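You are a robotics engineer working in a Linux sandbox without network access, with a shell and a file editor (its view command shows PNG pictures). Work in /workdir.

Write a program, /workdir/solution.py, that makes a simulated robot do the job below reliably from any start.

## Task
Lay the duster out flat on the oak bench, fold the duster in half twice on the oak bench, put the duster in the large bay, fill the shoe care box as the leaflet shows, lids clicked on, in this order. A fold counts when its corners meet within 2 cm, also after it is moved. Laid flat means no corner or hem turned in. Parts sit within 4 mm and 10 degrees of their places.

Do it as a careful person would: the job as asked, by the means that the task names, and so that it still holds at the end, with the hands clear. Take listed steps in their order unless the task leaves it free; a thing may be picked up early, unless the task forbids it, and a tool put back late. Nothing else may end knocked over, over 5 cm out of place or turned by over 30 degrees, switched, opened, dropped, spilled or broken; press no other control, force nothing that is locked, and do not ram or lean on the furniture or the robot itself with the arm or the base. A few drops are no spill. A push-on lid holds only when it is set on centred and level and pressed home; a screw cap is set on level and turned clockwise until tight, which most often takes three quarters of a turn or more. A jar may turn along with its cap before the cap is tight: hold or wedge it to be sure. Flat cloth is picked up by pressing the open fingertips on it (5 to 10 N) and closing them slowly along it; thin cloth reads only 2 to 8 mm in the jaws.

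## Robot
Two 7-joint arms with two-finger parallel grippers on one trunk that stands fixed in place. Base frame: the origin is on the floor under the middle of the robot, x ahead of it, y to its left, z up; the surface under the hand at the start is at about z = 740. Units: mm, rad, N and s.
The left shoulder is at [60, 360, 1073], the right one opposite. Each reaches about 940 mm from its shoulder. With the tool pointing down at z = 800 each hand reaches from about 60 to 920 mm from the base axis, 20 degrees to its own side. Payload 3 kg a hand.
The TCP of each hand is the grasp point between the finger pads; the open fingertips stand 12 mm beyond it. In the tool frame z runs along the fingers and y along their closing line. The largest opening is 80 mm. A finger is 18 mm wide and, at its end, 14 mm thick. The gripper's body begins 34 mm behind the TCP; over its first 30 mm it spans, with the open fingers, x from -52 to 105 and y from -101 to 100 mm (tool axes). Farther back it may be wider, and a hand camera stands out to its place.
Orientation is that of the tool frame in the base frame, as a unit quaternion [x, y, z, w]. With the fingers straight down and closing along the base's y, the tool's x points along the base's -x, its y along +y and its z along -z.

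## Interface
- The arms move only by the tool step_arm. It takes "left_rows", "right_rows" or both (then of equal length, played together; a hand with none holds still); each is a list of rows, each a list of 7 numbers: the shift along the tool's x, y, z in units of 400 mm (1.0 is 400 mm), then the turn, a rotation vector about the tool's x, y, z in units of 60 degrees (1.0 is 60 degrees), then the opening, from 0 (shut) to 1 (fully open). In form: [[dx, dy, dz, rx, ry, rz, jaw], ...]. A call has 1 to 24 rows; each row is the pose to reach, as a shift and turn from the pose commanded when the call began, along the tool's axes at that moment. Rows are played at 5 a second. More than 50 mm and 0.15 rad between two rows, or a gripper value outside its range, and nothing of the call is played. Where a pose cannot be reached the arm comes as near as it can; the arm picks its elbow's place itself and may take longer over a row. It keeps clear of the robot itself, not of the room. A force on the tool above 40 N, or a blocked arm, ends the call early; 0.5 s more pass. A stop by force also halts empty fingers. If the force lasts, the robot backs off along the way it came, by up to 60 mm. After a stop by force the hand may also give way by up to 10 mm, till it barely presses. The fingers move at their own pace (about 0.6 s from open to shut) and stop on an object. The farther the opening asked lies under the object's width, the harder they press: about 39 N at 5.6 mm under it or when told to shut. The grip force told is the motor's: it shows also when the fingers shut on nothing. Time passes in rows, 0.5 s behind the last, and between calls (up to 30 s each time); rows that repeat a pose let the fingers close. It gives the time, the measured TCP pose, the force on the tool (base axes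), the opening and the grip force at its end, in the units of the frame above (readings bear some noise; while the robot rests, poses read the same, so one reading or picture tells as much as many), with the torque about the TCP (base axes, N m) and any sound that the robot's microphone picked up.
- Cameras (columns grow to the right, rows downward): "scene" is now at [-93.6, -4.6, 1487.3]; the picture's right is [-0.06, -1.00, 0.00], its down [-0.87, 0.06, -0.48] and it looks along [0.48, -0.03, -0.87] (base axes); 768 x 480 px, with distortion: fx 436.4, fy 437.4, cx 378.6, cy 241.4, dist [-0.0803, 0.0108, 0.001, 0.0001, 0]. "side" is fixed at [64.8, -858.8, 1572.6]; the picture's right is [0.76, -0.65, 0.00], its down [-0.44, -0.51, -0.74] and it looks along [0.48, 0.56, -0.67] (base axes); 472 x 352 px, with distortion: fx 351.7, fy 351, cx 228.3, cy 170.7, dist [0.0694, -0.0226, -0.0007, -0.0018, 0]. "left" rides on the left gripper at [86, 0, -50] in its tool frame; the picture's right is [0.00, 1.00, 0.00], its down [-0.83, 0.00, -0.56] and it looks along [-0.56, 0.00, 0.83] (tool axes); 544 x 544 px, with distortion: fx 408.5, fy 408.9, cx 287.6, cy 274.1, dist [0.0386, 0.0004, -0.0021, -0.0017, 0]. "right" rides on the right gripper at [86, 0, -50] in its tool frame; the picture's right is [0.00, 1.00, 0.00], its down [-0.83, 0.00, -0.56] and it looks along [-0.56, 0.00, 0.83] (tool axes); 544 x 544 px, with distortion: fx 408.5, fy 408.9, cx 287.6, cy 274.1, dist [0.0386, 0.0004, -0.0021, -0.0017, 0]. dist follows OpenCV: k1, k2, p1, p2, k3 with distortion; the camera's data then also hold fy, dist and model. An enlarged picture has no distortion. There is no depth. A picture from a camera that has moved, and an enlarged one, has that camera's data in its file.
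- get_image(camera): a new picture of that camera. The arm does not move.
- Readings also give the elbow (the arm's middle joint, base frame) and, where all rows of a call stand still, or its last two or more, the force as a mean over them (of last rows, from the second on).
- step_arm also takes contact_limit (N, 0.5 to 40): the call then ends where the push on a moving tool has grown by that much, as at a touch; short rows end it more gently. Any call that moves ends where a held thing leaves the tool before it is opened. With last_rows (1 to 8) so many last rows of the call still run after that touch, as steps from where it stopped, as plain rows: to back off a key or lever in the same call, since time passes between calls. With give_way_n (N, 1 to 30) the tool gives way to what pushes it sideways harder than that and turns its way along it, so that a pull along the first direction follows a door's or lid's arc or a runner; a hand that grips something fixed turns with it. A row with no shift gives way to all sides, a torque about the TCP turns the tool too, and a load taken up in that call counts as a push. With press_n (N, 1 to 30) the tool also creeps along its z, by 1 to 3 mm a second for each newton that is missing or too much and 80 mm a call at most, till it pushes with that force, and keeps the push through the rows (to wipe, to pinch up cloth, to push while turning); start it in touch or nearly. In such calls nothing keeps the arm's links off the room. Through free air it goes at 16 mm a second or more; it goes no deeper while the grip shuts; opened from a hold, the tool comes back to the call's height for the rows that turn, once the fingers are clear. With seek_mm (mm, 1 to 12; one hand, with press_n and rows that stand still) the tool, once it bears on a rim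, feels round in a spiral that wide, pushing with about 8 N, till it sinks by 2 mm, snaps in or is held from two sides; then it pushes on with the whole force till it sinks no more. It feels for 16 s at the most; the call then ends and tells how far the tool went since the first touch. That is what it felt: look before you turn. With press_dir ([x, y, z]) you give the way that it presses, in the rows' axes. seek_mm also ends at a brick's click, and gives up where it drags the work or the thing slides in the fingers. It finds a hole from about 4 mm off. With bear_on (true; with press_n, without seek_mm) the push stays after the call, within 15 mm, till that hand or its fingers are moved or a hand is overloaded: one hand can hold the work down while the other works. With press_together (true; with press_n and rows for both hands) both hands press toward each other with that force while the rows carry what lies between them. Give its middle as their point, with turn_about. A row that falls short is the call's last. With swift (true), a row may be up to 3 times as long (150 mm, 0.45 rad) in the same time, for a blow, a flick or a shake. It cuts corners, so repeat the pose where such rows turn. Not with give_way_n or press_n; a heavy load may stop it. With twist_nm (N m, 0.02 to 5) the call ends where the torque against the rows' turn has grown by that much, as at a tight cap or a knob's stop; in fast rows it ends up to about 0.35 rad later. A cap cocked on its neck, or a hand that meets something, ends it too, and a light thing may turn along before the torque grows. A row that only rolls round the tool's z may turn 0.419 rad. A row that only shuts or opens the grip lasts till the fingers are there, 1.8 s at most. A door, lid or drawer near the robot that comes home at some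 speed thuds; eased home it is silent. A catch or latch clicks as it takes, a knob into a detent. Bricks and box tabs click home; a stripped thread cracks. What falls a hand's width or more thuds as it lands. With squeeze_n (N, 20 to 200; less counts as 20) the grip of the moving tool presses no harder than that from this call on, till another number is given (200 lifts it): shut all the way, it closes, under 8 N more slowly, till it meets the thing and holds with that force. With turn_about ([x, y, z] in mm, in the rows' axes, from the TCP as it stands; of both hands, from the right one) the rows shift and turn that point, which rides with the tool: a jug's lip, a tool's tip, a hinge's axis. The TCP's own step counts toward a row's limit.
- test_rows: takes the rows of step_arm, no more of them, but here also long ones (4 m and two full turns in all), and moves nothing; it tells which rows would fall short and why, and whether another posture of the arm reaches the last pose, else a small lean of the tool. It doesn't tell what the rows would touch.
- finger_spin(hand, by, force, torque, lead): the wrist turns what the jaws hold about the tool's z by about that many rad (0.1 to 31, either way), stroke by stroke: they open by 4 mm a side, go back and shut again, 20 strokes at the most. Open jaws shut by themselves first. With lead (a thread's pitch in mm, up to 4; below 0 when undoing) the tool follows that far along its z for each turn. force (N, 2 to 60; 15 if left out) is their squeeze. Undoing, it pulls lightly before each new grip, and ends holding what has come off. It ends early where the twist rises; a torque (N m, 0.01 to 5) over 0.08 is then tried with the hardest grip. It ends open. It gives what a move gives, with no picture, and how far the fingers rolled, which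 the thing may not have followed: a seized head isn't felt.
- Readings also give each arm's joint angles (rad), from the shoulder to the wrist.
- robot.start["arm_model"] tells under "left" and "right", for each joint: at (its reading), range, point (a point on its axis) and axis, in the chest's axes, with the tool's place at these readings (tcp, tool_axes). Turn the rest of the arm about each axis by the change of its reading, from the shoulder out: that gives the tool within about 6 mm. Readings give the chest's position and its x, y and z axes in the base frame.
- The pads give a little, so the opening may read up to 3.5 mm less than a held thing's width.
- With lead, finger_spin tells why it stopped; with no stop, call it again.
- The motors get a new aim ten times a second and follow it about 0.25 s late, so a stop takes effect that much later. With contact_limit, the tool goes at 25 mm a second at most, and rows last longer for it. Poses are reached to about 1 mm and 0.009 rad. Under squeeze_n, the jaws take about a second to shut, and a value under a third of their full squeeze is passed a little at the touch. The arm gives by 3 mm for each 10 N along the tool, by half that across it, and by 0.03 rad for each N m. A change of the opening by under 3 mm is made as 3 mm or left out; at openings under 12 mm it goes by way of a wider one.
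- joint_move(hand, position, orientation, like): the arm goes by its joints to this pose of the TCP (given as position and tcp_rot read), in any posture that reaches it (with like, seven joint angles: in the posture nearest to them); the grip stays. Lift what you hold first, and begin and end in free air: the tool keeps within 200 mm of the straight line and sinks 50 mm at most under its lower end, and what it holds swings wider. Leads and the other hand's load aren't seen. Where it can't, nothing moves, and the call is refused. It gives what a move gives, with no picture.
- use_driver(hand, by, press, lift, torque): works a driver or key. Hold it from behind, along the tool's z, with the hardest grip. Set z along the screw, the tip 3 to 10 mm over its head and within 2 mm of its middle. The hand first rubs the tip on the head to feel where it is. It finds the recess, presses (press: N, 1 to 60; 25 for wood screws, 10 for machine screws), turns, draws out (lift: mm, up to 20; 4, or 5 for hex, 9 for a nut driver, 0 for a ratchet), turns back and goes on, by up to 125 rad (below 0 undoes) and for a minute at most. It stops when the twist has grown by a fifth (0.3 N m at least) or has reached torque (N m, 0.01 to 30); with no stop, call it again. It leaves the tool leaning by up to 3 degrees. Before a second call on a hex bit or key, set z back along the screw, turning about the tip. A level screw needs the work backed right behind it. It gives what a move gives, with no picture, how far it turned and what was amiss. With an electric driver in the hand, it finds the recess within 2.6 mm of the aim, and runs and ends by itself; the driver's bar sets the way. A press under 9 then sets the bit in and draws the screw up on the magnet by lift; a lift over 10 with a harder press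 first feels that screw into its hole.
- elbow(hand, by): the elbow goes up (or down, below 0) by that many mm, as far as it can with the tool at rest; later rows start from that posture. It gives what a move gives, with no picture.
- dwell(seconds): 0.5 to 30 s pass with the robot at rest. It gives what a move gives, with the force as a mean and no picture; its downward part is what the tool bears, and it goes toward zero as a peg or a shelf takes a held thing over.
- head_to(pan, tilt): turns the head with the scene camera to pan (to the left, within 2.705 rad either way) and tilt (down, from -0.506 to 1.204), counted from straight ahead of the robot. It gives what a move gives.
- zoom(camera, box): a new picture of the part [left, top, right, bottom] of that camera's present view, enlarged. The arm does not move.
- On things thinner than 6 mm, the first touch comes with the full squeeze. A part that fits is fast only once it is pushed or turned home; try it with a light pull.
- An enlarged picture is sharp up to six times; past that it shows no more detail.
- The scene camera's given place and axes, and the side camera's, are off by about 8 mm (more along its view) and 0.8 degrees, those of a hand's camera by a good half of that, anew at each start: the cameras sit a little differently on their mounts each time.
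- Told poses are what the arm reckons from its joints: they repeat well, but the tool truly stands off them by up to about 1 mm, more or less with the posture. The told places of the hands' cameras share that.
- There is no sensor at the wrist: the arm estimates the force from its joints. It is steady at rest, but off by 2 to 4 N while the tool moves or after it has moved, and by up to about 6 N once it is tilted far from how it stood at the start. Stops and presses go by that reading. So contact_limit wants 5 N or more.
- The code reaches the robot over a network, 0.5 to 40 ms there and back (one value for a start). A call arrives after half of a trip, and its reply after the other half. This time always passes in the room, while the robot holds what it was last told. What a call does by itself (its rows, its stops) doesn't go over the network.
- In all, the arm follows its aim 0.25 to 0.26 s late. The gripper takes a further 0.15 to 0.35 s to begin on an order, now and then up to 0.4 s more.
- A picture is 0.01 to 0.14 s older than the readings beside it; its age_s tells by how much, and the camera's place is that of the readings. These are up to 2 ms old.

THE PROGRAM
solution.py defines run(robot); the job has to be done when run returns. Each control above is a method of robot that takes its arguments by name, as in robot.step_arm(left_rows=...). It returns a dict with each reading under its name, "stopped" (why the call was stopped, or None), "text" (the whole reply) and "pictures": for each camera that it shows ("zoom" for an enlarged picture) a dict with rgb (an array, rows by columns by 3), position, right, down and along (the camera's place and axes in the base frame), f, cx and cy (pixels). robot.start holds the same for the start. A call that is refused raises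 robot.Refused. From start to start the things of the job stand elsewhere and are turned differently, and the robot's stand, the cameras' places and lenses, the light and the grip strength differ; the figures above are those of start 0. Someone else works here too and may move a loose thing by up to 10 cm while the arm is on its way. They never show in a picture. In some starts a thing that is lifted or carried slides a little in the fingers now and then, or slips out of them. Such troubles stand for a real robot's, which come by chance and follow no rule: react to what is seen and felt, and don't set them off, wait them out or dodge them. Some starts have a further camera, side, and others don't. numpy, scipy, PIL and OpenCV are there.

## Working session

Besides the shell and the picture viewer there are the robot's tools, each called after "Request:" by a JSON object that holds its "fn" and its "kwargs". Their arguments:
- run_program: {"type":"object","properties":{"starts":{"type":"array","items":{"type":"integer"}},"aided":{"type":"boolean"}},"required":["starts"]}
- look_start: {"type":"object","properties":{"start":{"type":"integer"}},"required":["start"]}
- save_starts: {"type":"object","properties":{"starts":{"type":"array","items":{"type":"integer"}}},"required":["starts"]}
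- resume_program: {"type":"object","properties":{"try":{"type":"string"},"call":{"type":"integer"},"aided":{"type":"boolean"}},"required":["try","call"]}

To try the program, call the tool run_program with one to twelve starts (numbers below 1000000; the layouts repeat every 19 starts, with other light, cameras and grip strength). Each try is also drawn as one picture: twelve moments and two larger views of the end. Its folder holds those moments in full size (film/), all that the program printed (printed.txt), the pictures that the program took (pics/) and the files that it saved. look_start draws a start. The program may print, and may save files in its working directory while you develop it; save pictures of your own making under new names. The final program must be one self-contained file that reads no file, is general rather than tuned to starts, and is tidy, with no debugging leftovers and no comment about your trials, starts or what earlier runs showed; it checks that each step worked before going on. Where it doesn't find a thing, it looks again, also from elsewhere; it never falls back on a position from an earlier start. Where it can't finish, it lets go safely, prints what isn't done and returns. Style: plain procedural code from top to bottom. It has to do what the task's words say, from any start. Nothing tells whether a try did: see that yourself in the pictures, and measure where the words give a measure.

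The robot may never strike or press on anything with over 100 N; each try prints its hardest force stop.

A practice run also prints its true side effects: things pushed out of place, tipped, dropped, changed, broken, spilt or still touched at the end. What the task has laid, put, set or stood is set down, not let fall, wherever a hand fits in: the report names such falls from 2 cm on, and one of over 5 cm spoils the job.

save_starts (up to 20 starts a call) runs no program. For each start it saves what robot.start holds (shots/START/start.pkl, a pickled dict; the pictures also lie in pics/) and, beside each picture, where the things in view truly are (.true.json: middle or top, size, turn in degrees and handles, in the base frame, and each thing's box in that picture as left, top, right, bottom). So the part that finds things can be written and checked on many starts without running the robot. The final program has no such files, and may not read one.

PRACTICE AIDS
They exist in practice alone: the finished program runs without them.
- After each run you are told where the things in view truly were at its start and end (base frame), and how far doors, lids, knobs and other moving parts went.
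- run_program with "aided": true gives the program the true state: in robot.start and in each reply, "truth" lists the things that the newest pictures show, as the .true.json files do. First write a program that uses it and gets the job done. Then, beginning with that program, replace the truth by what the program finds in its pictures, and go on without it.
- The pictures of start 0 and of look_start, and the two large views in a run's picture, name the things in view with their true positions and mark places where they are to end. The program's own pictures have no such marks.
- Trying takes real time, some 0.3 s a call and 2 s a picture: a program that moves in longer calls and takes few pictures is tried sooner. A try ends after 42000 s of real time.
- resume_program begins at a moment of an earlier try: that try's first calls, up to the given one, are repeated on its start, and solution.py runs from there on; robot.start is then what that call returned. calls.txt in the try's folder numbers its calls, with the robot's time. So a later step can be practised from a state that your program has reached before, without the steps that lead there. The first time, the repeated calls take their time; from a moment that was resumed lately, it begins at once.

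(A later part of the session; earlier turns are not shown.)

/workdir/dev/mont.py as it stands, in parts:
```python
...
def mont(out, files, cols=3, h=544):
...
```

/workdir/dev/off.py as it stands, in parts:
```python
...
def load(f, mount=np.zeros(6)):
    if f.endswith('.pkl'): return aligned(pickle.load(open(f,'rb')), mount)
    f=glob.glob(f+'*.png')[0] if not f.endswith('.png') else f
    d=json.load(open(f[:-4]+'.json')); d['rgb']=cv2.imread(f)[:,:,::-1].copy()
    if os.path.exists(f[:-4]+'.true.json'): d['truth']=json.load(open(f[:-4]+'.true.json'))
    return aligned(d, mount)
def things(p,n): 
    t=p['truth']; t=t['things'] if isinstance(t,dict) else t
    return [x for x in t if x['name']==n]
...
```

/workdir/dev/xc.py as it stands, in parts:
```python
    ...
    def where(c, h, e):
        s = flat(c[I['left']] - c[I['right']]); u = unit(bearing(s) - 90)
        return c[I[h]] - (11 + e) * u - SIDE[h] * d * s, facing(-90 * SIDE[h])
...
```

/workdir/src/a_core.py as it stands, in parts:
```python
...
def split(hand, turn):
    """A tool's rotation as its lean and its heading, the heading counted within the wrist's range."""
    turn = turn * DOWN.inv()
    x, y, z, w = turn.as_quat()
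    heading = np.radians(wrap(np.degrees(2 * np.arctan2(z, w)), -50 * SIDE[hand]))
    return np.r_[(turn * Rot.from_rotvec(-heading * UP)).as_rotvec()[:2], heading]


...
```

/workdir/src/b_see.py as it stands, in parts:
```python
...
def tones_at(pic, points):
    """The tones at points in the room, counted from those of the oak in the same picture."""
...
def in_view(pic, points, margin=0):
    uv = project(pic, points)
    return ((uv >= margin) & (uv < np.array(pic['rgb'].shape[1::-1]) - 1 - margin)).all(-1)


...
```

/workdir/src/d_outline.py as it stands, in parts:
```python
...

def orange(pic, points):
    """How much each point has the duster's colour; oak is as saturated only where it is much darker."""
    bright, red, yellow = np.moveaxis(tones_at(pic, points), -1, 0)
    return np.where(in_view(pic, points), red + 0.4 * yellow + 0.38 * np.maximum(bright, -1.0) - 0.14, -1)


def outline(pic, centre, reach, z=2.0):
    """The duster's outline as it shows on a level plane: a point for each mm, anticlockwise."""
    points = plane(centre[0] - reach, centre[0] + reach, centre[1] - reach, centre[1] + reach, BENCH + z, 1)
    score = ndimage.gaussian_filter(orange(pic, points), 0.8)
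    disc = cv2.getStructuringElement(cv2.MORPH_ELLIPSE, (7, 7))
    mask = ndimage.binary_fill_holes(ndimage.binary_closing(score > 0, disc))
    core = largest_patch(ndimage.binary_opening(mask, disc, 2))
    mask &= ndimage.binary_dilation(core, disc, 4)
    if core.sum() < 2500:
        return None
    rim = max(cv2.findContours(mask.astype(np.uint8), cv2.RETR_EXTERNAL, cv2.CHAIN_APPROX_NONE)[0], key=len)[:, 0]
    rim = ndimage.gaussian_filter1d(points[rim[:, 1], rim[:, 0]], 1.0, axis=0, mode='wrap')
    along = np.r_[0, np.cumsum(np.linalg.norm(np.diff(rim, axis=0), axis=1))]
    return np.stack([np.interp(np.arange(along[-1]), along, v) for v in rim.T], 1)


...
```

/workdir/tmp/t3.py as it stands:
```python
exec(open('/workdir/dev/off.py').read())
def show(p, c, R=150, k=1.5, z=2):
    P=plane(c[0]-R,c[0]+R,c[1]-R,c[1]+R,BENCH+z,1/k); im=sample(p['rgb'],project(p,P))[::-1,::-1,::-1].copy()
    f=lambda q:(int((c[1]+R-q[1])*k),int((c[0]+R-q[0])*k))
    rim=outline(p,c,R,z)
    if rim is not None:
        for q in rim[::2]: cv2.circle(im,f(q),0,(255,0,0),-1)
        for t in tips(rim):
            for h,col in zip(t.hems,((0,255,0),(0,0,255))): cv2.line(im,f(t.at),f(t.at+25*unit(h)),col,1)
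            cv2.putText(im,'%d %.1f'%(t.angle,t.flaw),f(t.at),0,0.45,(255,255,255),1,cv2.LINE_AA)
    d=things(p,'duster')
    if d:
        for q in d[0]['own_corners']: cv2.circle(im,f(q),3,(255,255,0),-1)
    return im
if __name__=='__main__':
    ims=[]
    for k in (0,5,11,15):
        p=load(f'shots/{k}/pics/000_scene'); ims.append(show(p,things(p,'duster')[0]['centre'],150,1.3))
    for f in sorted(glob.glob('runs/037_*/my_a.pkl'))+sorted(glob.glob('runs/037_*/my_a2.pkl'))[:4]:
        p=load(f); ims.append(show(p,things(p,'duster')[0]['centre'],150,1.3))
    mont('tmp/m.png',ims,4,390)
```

View /workdir/tmp/m.png

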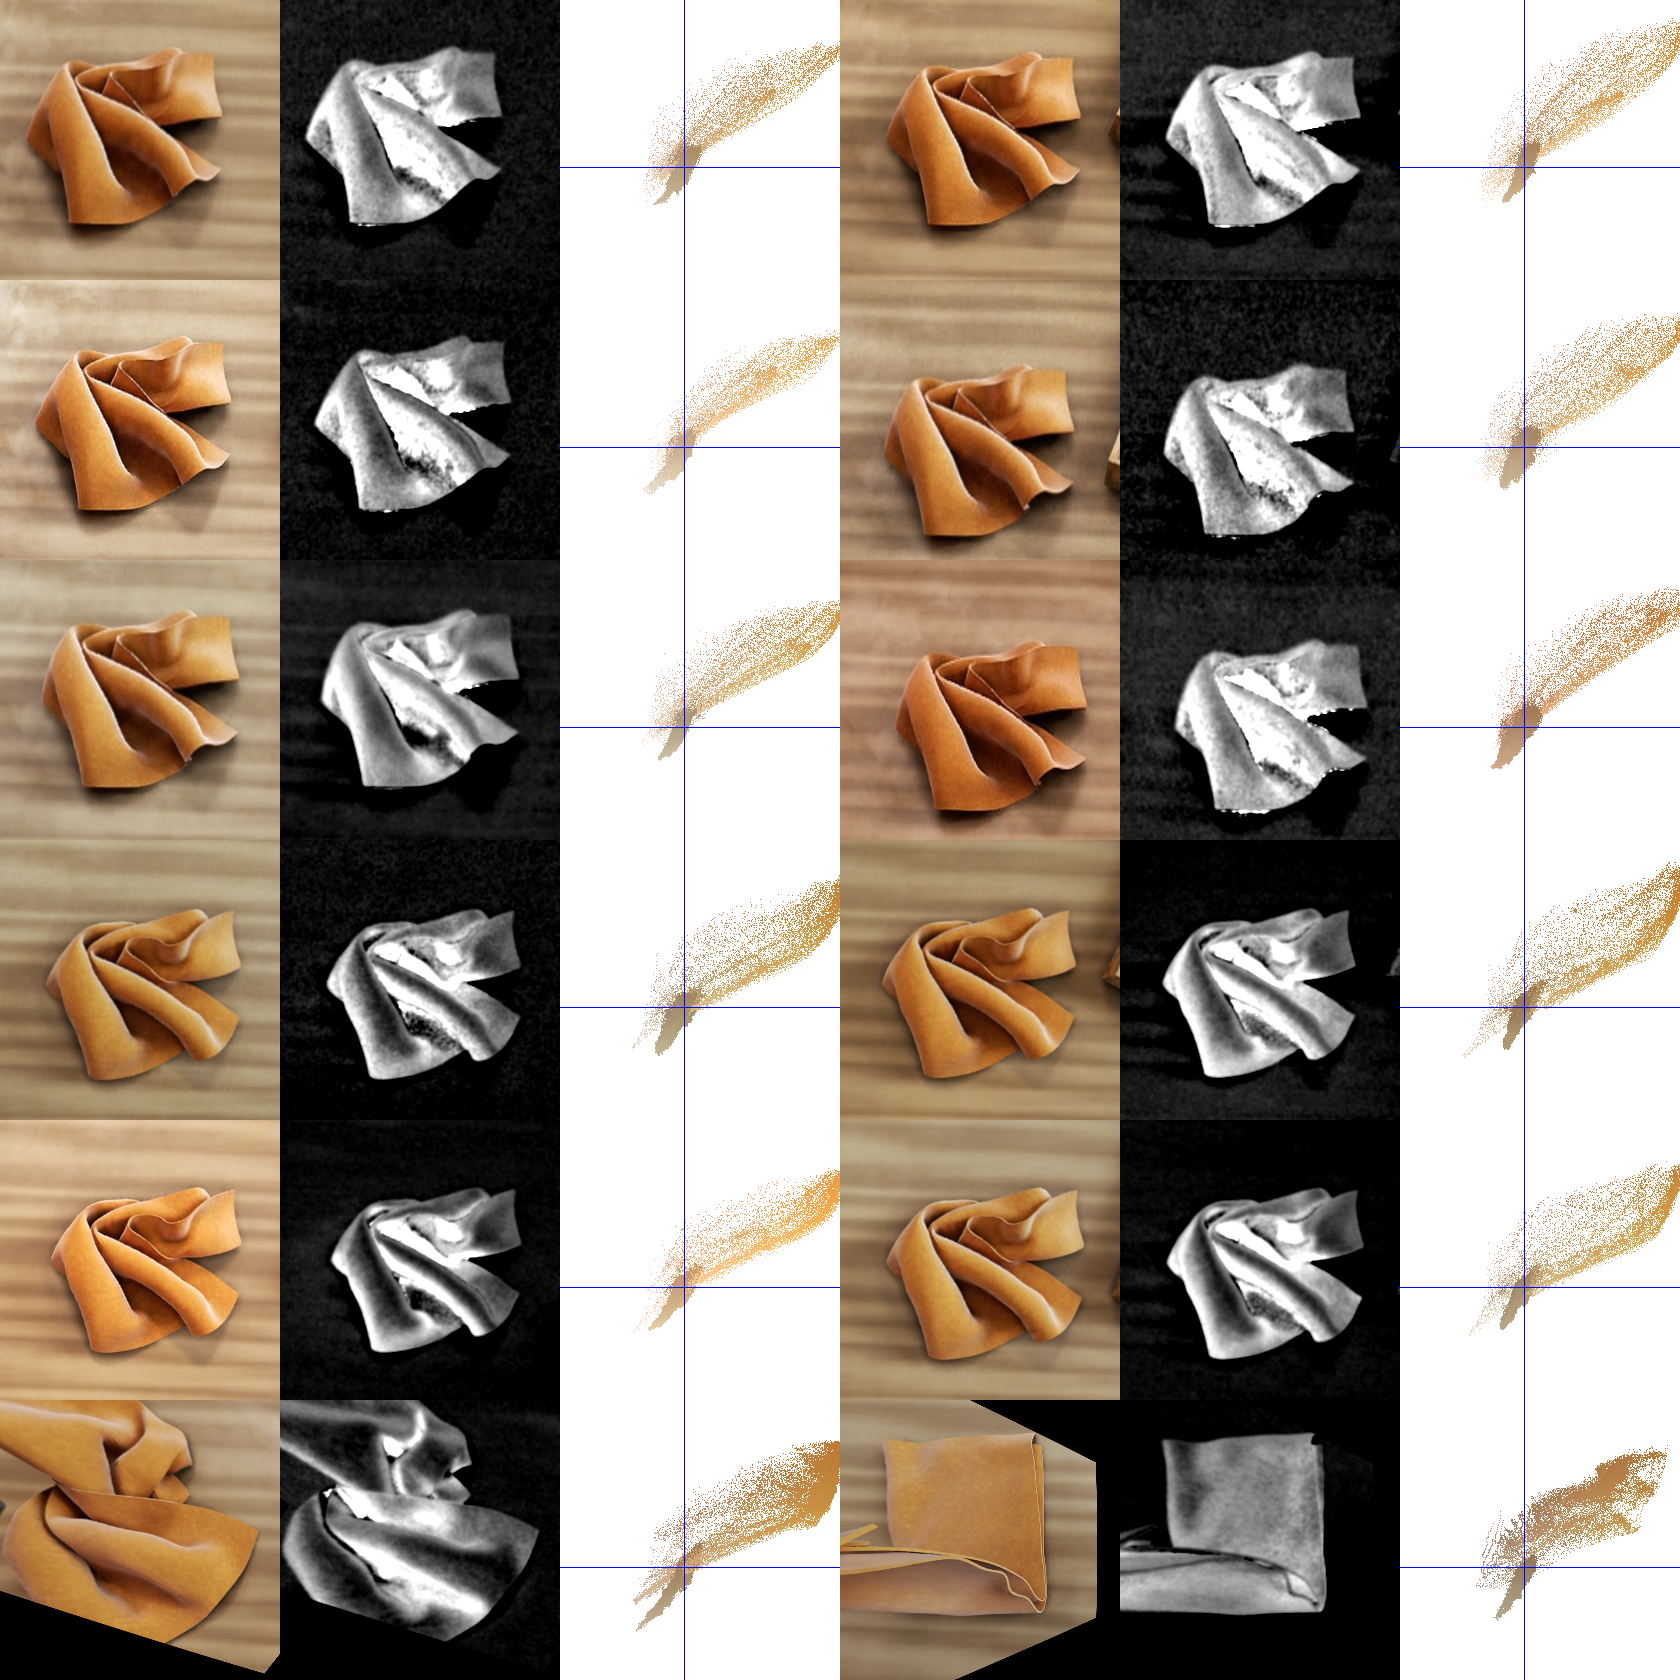

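```bash
cd /workdir && python3 - <<'E'
import re
s=open('src/d_outline.py').read()
a=s.index('def orange'); b=s.index('def outline')
s=s[:a]+'''def orange(pic, points):
    """Above zero where a point has the duster's colour: pinker than oak in its sheen, deeper in its folds."""
    bright, red, yellow = np.moveaxis(tones_at(pic, points), -1, 0)
    sheen = red - 0.2 * yellow + 0.25 * bright - 0.045
    deep = (red + 0.4 * yellow + 0.38 * np.maximum(bright, -1.0) - 0.25) / 3
    return np.where(in_view(pic, points), np.clip(np.maximum(sheen, deep), -0.06, 0.06), -0.06)


'''+s[b:]
open('src/d_outline.py','w').write(s)
E
cat > tmp/t1.py <<'E'
exec(open('/workdir/tmp/t3.py').read().split("if __name__")[0])
ims=[]
fs=sorted(glob.glob('runs/019_*/my_zcloth.pkl'))[:8]+sorted(glob.glob('runs/019_*/my_cloth.pkl'))[:4]+sorted(glob.glob('runs/037_*/my_a2.pkl'))[:4]+sorted(glob.glob('runs/037_*/my_a.pkl'))[:4]
for f in fs:
    p=load(f); ims.append(show(p,things(p,'duster')[0]['centre'],150,1.2))
mont('tmp/m.png',ims,5,360)
E
python3 tmp/t1.py
```

```text
(no output)
```

View /workdir/tmp/m.png

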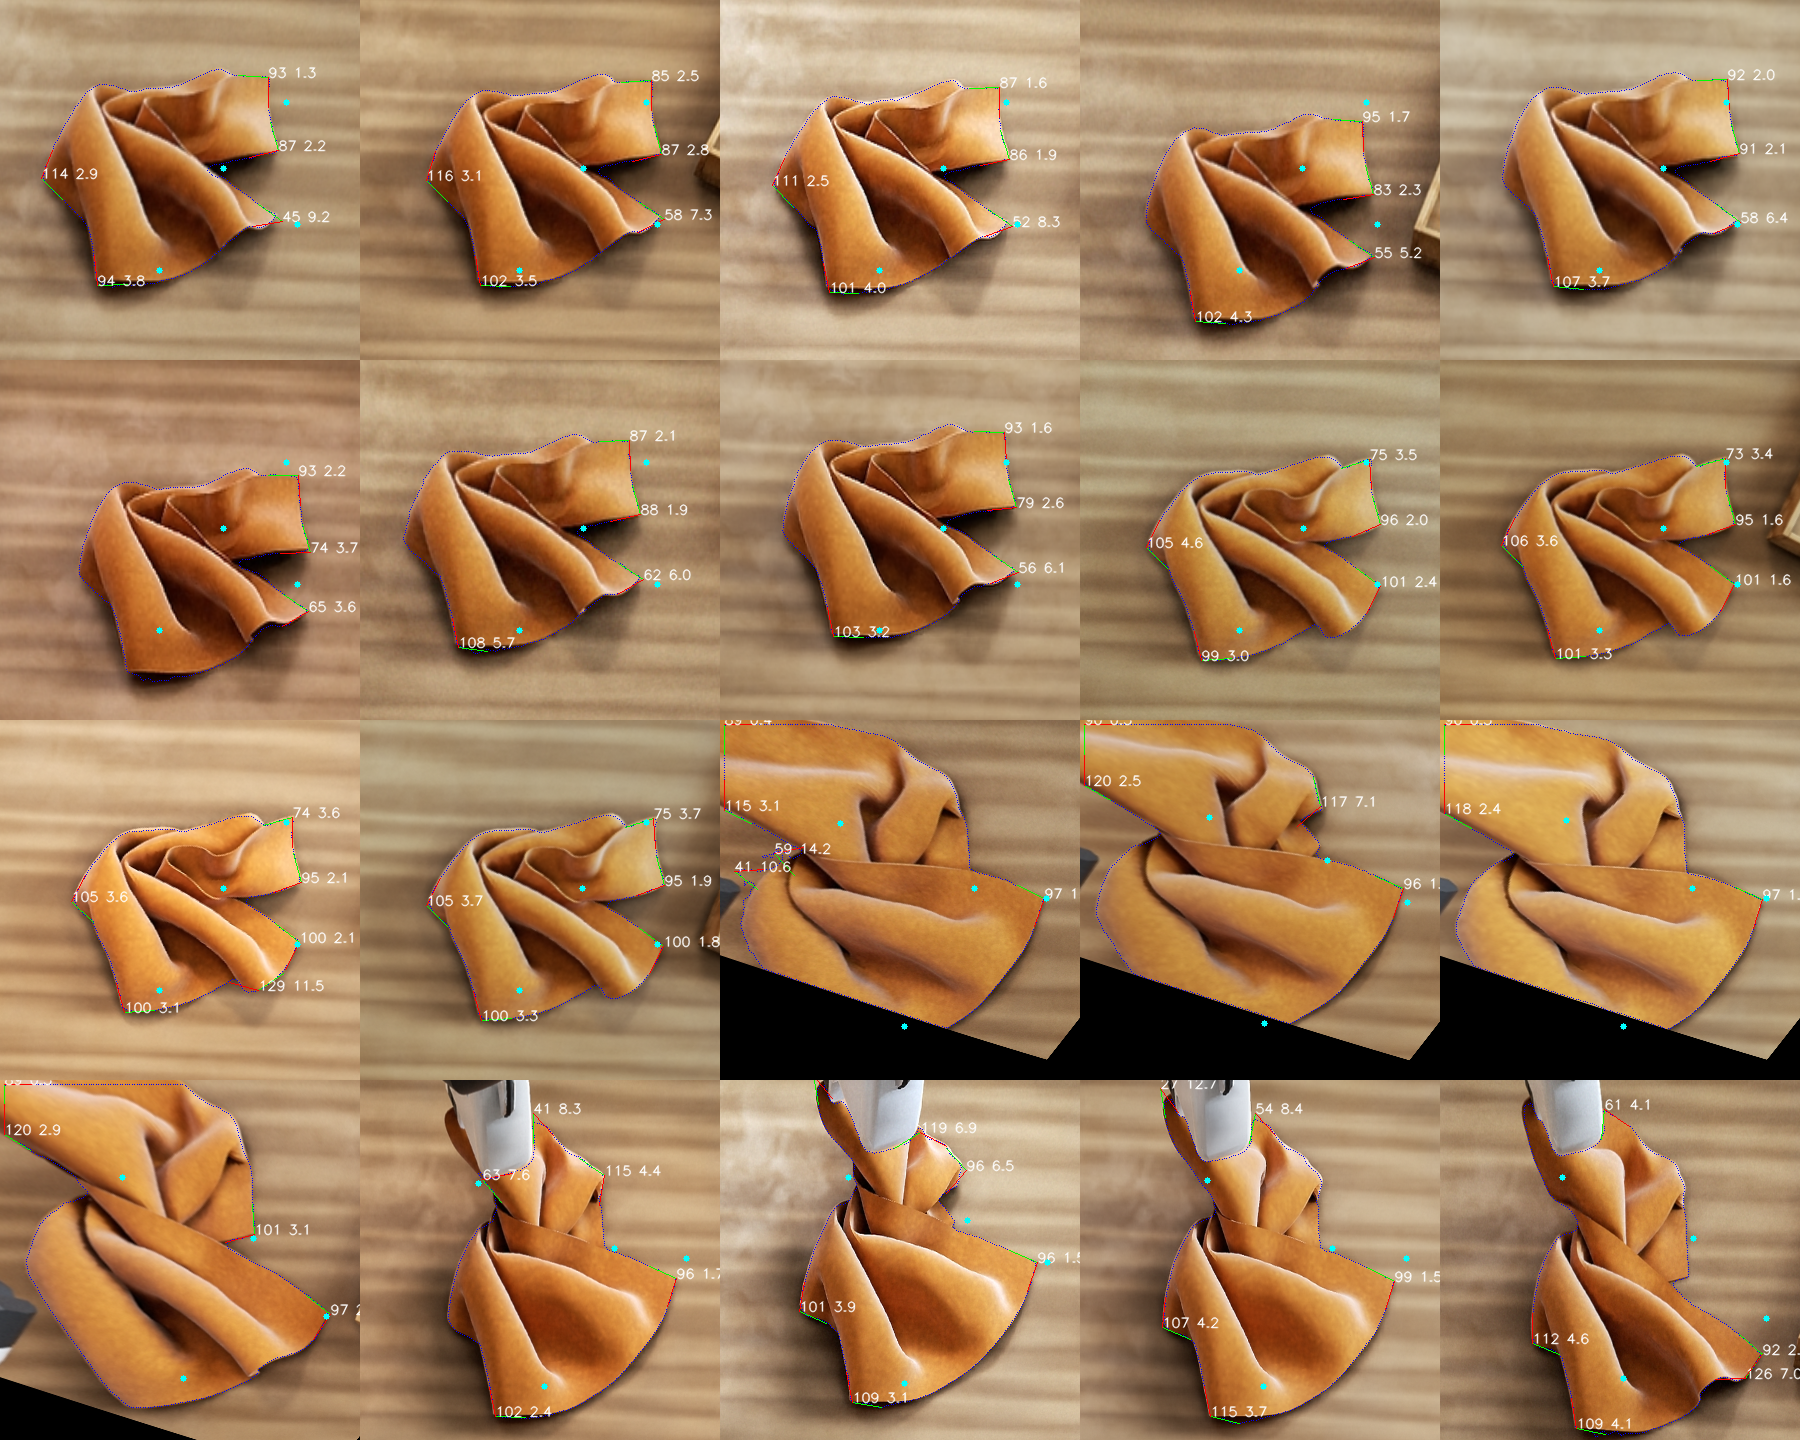

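```bash
cd /workdir; cat dev/mock.py dev/lg.sh dev/stages.py
```

```text
"""kinematic mock: catches python errors and row-limit violations only"""
import sys, os, pickle, json, runpy, numpy as np, copy
from scipy.spatial.transform import Rotation as Rot
class Refused(Exception): pass
class Mock:
    Refused = Refused
    def __init__(s, k):
        s.start = pickle.load(open(f'/workdir/shots/{k}/start.pkl','rb'))
        s.truth = json.load(open(f'/workdir/shots/{k}/pics/000_scene.true.json'))['things']
        s.start['truth'] = s.truth
        s.st = {k:v for k,v in s.start.items() if k not in('pictures','arm_model')}
    def rep(s, pics={}):
        d = copy.deepcopy(s.st); d['pictures']=pics; d['text']=''
        for h in ('left','right'): d[h+'_mean force']=[0,0,0]
        return d
    def step_arm(s, left_rows=None, right_rows=None, **kw):
        if left_rows and right_rows: assert len(left_rows)==len(right_rows)
        for h,rows in (('left',left_rows),('right',right_rows)):
            if not rows: continue
            assert 1<=len(rows)<=24; json.dumps(rows); json.dumps(kw)
            a=np.array([[0]*7]+rows); k=3 if kw.get('swift') else 1
            assert (np.linalg.norm(np.diff(a[:,:3],axis=0),axis=1)*400<=50*k).all(), 'row too long'
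            R=Rot.from_rotvec(a[:,3:6]*np.pi/3)
            assert ((R[:-1].inv()*R[1:]).magnitude()<=0.15*k).all(), 'turn too big'
            assert (a[:,6]>=0).all() and (a[:,6]<=1).all()
            R0=Rot.from_quat(s.st[h+'_tcp_rot'])
            s.st[h+'_position']=list(np.array(s.st[h+'_position'])+R0.apply(a[-1,:3]*400))
            s.st[h+'_tcp_rot']=list((R0*R[-1]).as_quat()); s.st[h+'_opening']=max(2.5,a[-1,6]*80); s.st[h+'_gripper_force']=40*(a[-1,6]==0)
        s.st['time']+=len(left_rows or right_rows)*.2+.5
        return s.rep()
    def test_rows(s, **kw): return {'text':'every row is in reach','stopped':None}
    def flat(s):
        if s.st['time']>20:
            for t in s.truth:
                if t['name']=='duster': t['own_corners']=t['corners']=[[600,150,741],[310,150,741],[310,-140,741],[600,-140,741]]
    def get_image(s, camera): s.flat(); return {'stopped':None,'text':'','truth':s.truth,'pictures':{camera:s.start['pictures'][camera]}}
    def zoom(s, camera, box): json.dumps(box); s.flat(); return {'stopped':None,'text':'','truth':s.truth,'pictures':{'zoom':s.start['pictures'][camera]}}
    def head_to(s, pan, tilt): json.dumps([pan,tilt]); return s.rep()
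    def dwell(s, seconds): return s.rep()
    def joint_move(s, **kw): json.dumps(kw); return s.rep()
    def elbow(s, hand, by): return s.rep()
os.makedirs('/tmp/mockrun',exist_ok=True); os.chdir('/tmp/mockrun')
for k in sys.argv[1:]:
    os.environ["MOCK"]=k; m=Mock(int(k)%19); runpy.run_path('/workdir/solution.py')['run'](m); print(k,'ok',round(m.st['time'],1))
#!/bin/bash
# usage: lg.sh run pattern [width]
for d in $(ls -d /workdir/runs/$1_start* | sort -V); do echo "== ${d##*_}"; grep -E "$2" $d/log.txt | sed -E 's/\.0+\b//g; s/^[0-9]*\|[0-9]* //' | cut -c1-${3:-170}; done
# usage: stages.py run starts(comma) names(comma) [cell px]
exec(open('/workdir/dev/off.py').read())
run, starts, names = sys.argv[1], sys.argv[2].split(','), sys.argv[3].split(','); W = int(sys.argv[4]) if len(sys.argv) > 4 else 300
ims = []
for k in starts:
    for n in names:
        f = f'runs/{run}_start{k}/my_{n}.pkl' if '_' not in k else f'runs/{k}/my_{n}.pkl'
        if not os.path.exists(f): ims.append(np.zeros((W, W, 3), np.uint8)); continue
        p = load(f); d = things(p, 'duster'); im = p['rgb'][:, :, ::-1].copy()
        if d and im.shape[0] != im.shape[1]:
            uv = project(p, np.array(d[0]['own_corners'] + d[0]['corners'])); (x0, y0), (x1, y1) = uv.min(0), uv.max(0)
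            s = int(max(x1 - x0, y1 - y0) + 50); im = cv2.getRectSubPix(im, (s, s), (float(x0 + x1) / 2, float(y0 + y1) / 2))
        im = cv2.resize(im, (W, W), interpolation=cv2.INTER_AREA if im.shape[0] > W else cv2.INTER_CUBIC)
        cv2.putText(im, f'{k[-10:]}:{n}', (3, 14), 0, 0.5, (255, 255, 0), 1, cv2.LINE_AA); ims.append(im)
mont('tmp/m.png', ims, int(sys.argv[5]) if len(sys.argv) > 5 else len(names), W)
```

```bash
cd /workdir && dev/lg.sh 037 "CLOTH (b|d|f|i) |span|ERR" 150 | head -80
```

```text
== start0
span 255 262.3 [1.8,2.3] [[1.1,-3.1,0.70],[0.60,2,-0.80]]
CLOTH b [[582,154,742],[290,158,741],[283,-135,749],[576,-131,741]] 0.98 749
CLOTH d [[581,140,744],[291,148,741],[279,-115,749],[571,-117,741]] 0.94 755
CLOTH f [[575,-120,757],[282,-118,756],[277,-124,744],[571,-124,741]] 0.53 758
ERR1 [4,4,16] [5,6,12]
ERR2 xy 15 3d 15 [[-8,-9,8],[-13,5,4],[-12,-4,0]] tcp [-21.6,18.2,52.6]
ERR2 xy 19 3d 19 [[-4,-10,5],[-6,9,3],[-12,-4,0]]
CLOTH i [[531,-68,746],[523,-62,741],[535,-58,741],[529,-49,744]] 0.25 758
== start2
span 255 261.5 [1.6,2.4] [[-1.1,-3,0.20],[-2.9,2.6,-0.20]]
CLOTH b [[672,187,741],[380,168,741],[396,-125,748],[684,-99,741]] 0.99 748
CLOTH d [[671,173,744],[381,158,742],[393,-108,748],[682,-85,741]] 0.94 755
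CLOTH f [[687,-88,756],[394,-110,756],[393,-119,744],[682,-88,741]] 0.51 757
ERR1 [5,0,15] [1,9,12]
ERR2 xy 151 3d 151 [[-9,-97,9],[-119,7,7],[-40,-99,0]] tcp [-36,-79.8,52.6]
ERR2 xy 151 3d 151 [[-9,-97,9],[-119,7,7],[-40,-99,0]]
CLOTH i [[669,-25,750],[638,-27,741],[678,72,741],[559,79,748]] 0.32 781
== start3
span 255 262.8 [1.8,2.5] [[-0.50,-2.1,-0.60],[-0.70,3,0.40]]
CLOTH b [[679,135,741],[389,128,741],[393,-164,748],[684,-150,741]] 0.99 748
CLOTH d [[677,121,741],[391,117,741],[393,-146,748],[683,-132,741]] 0.93 755
CLOTH f [[681,-124,751],[397,-110,745],[391,-143,745],[681,-169,741]] 0.47 758
ERR1 [0,45,10] [6,33,0]
== start6
span 255 259.8 [1.8,2.4] [[1,-3.3,-0.80],[0.80,3,-2.6]]
CLOTH b [[575,186,745],[284,178,741],[287,-117,748],[580,-101,741]] 0.99 748
CLOTH d [[573,170,741],[284,168,742],[282,-98,748],[575,-89,741]] 0.95 755
CLOTH f [[574,-91,759],[282,-100,756],[281,-109,744],[575,-90,741]] 0.51 759
ERR1 [-1,-1,18] [1,9,12]
ERR2 xy 16 3d 21 [[-5,-10,18],[-16,-3,2],[-10,-4,-1]] tcp [-22.7,8.3,52.1]
ERR2 xy 25 3d 25 [[-1,-16,6],[-21,-1,3],[-9,-4,0]]
CLOTH i [[537,-43,747],[529,-31,741],[538,-27,741],[517,-28,744]] 0.27 756
== start9
span 255 257.7 [1.8,2.5] [[-0.70,-3.1,1.9],[-1.3,3,0.30]]
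CLOTH b [[626,180,742],[335,172,741],[341,-121,749],[629,-105,741]] 0.99 750
CLOTH d [[625,167,743],[335,162,741],[335,-102,749],[626,-91,741]] 0.93 755
CLOTH f [[627,-94,757],[332,-106,757],[334,-114,744],[626,-93,741]] 0.51 758
ERR1 [1,-1,16] [-2,8,13]
ERR2 xy 9 3d 22 [[-6,-7,20],[-9,1,3],[-8,-5,-1]] tcp [-21.7,15.4,51.7]
ERR2 xy 14 3d 15 [[-3,-10,5],[2,3,0],[-8,-4,0]]
CLOTH i [[593,-42,746],[588,-36,741],[596,-32,741],[598,-29,741]] 0.27 757
== start12
span 255 256.6 [1.5,2.4] [[2.6,-1.3,-0.10],[-0.30,3,0]]
CLOTH b [[570,35,745],[279,24,741],[286,-270,748],[578,-249,741]] 0.99 748
CLOTH d [[569,21,743],[281,13,741],[283,-252,748],[576,-236,741]] 0.94 754
CLOTH f [[575,-239,757],[285,-254,755],[282,-260,744],[576,-238,741]] 0.51 757
ERR1 [-1,-1,16] [3,6,11]
ERR2 xy 12 3d 23 [[-1,-10,20],[-4,2,3],[-11,-4,0]] tcp [-20.6,12.6,52.6]
ERR2 xy 21 3d 21 [[4,-12,8],[9,1,0],[-11,-5,0]]
CLOTH i [[543,-188,749],[528,-181,741],[539,-176,741],[548,-175,741]] 0.28 762
== start13
span 255 260.2 [1.6,2.2] [[-0.90,-2.7,-0.30],[-2,1.2,-1]]
CLOTH b [[624,122,742],[333,118,741],[333,-175,749],[626,-163,741]] 0.99 749
CLOTH d [[624,108,744],[333,107,741],[330,-157,749],[623,-148,741]] 0.94 755
CLOTH f [[623,-155,757],[330,-159,756],[329,-162,744],[623,-150,741]] 0.50 757
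ERR1 [0,-5,16] [1,3,12]
ERR2 xy 15 3d 16 [[0,-8,10],[-4,4,2],[-13,-7,0]] tcp [-22.4,15.1,52.1]
ERR2 xy 19 3d 19 [[4,-8,4],[2,4,0],[-13,-8,0]]
CLOTH i [[602,-82,745],[585,-82,741],[598,-74,741],[600,-70,741]] 0.27 760
== start15
span 255 269.8 [1.9,1.7] [[1.8,-3.6,0.10],[-0.60,2.8,1.8]]
CLOTH b [[733,191,741],[442,185,741],[444,-108,747],[739,-92,741]] 0.99 748
CLOTH d [[732,176,741],[443,175,742],[439,-90,747],[733,-81,741]] 0.94 755
CLOTH f [[734,-79,758],[441,-86,758],[439,-96,744],[735,-80,741]] 0.50 758
ERR1 [-1,1,17] [2,10,14]
ERR2 xy 15 3d 18 [[1,-11,12],[1,3,3],[-11,-6,0]] tcp [-21.7,16.1,52]
ERR2 xy 16 3d 17 [[2,-10,9],[3,3,1],[-11,-5,0]]
CLOTH i [[696,-28,750],[683,-23,741],[694,-18,741],[697,-15,742]] 0.27 760
```

```bash
cd /workdir && python3 dev/stages.py 037 0,3,12,15 d,fr,fl,hR,h3,i 300
```

```text
(no output)
```

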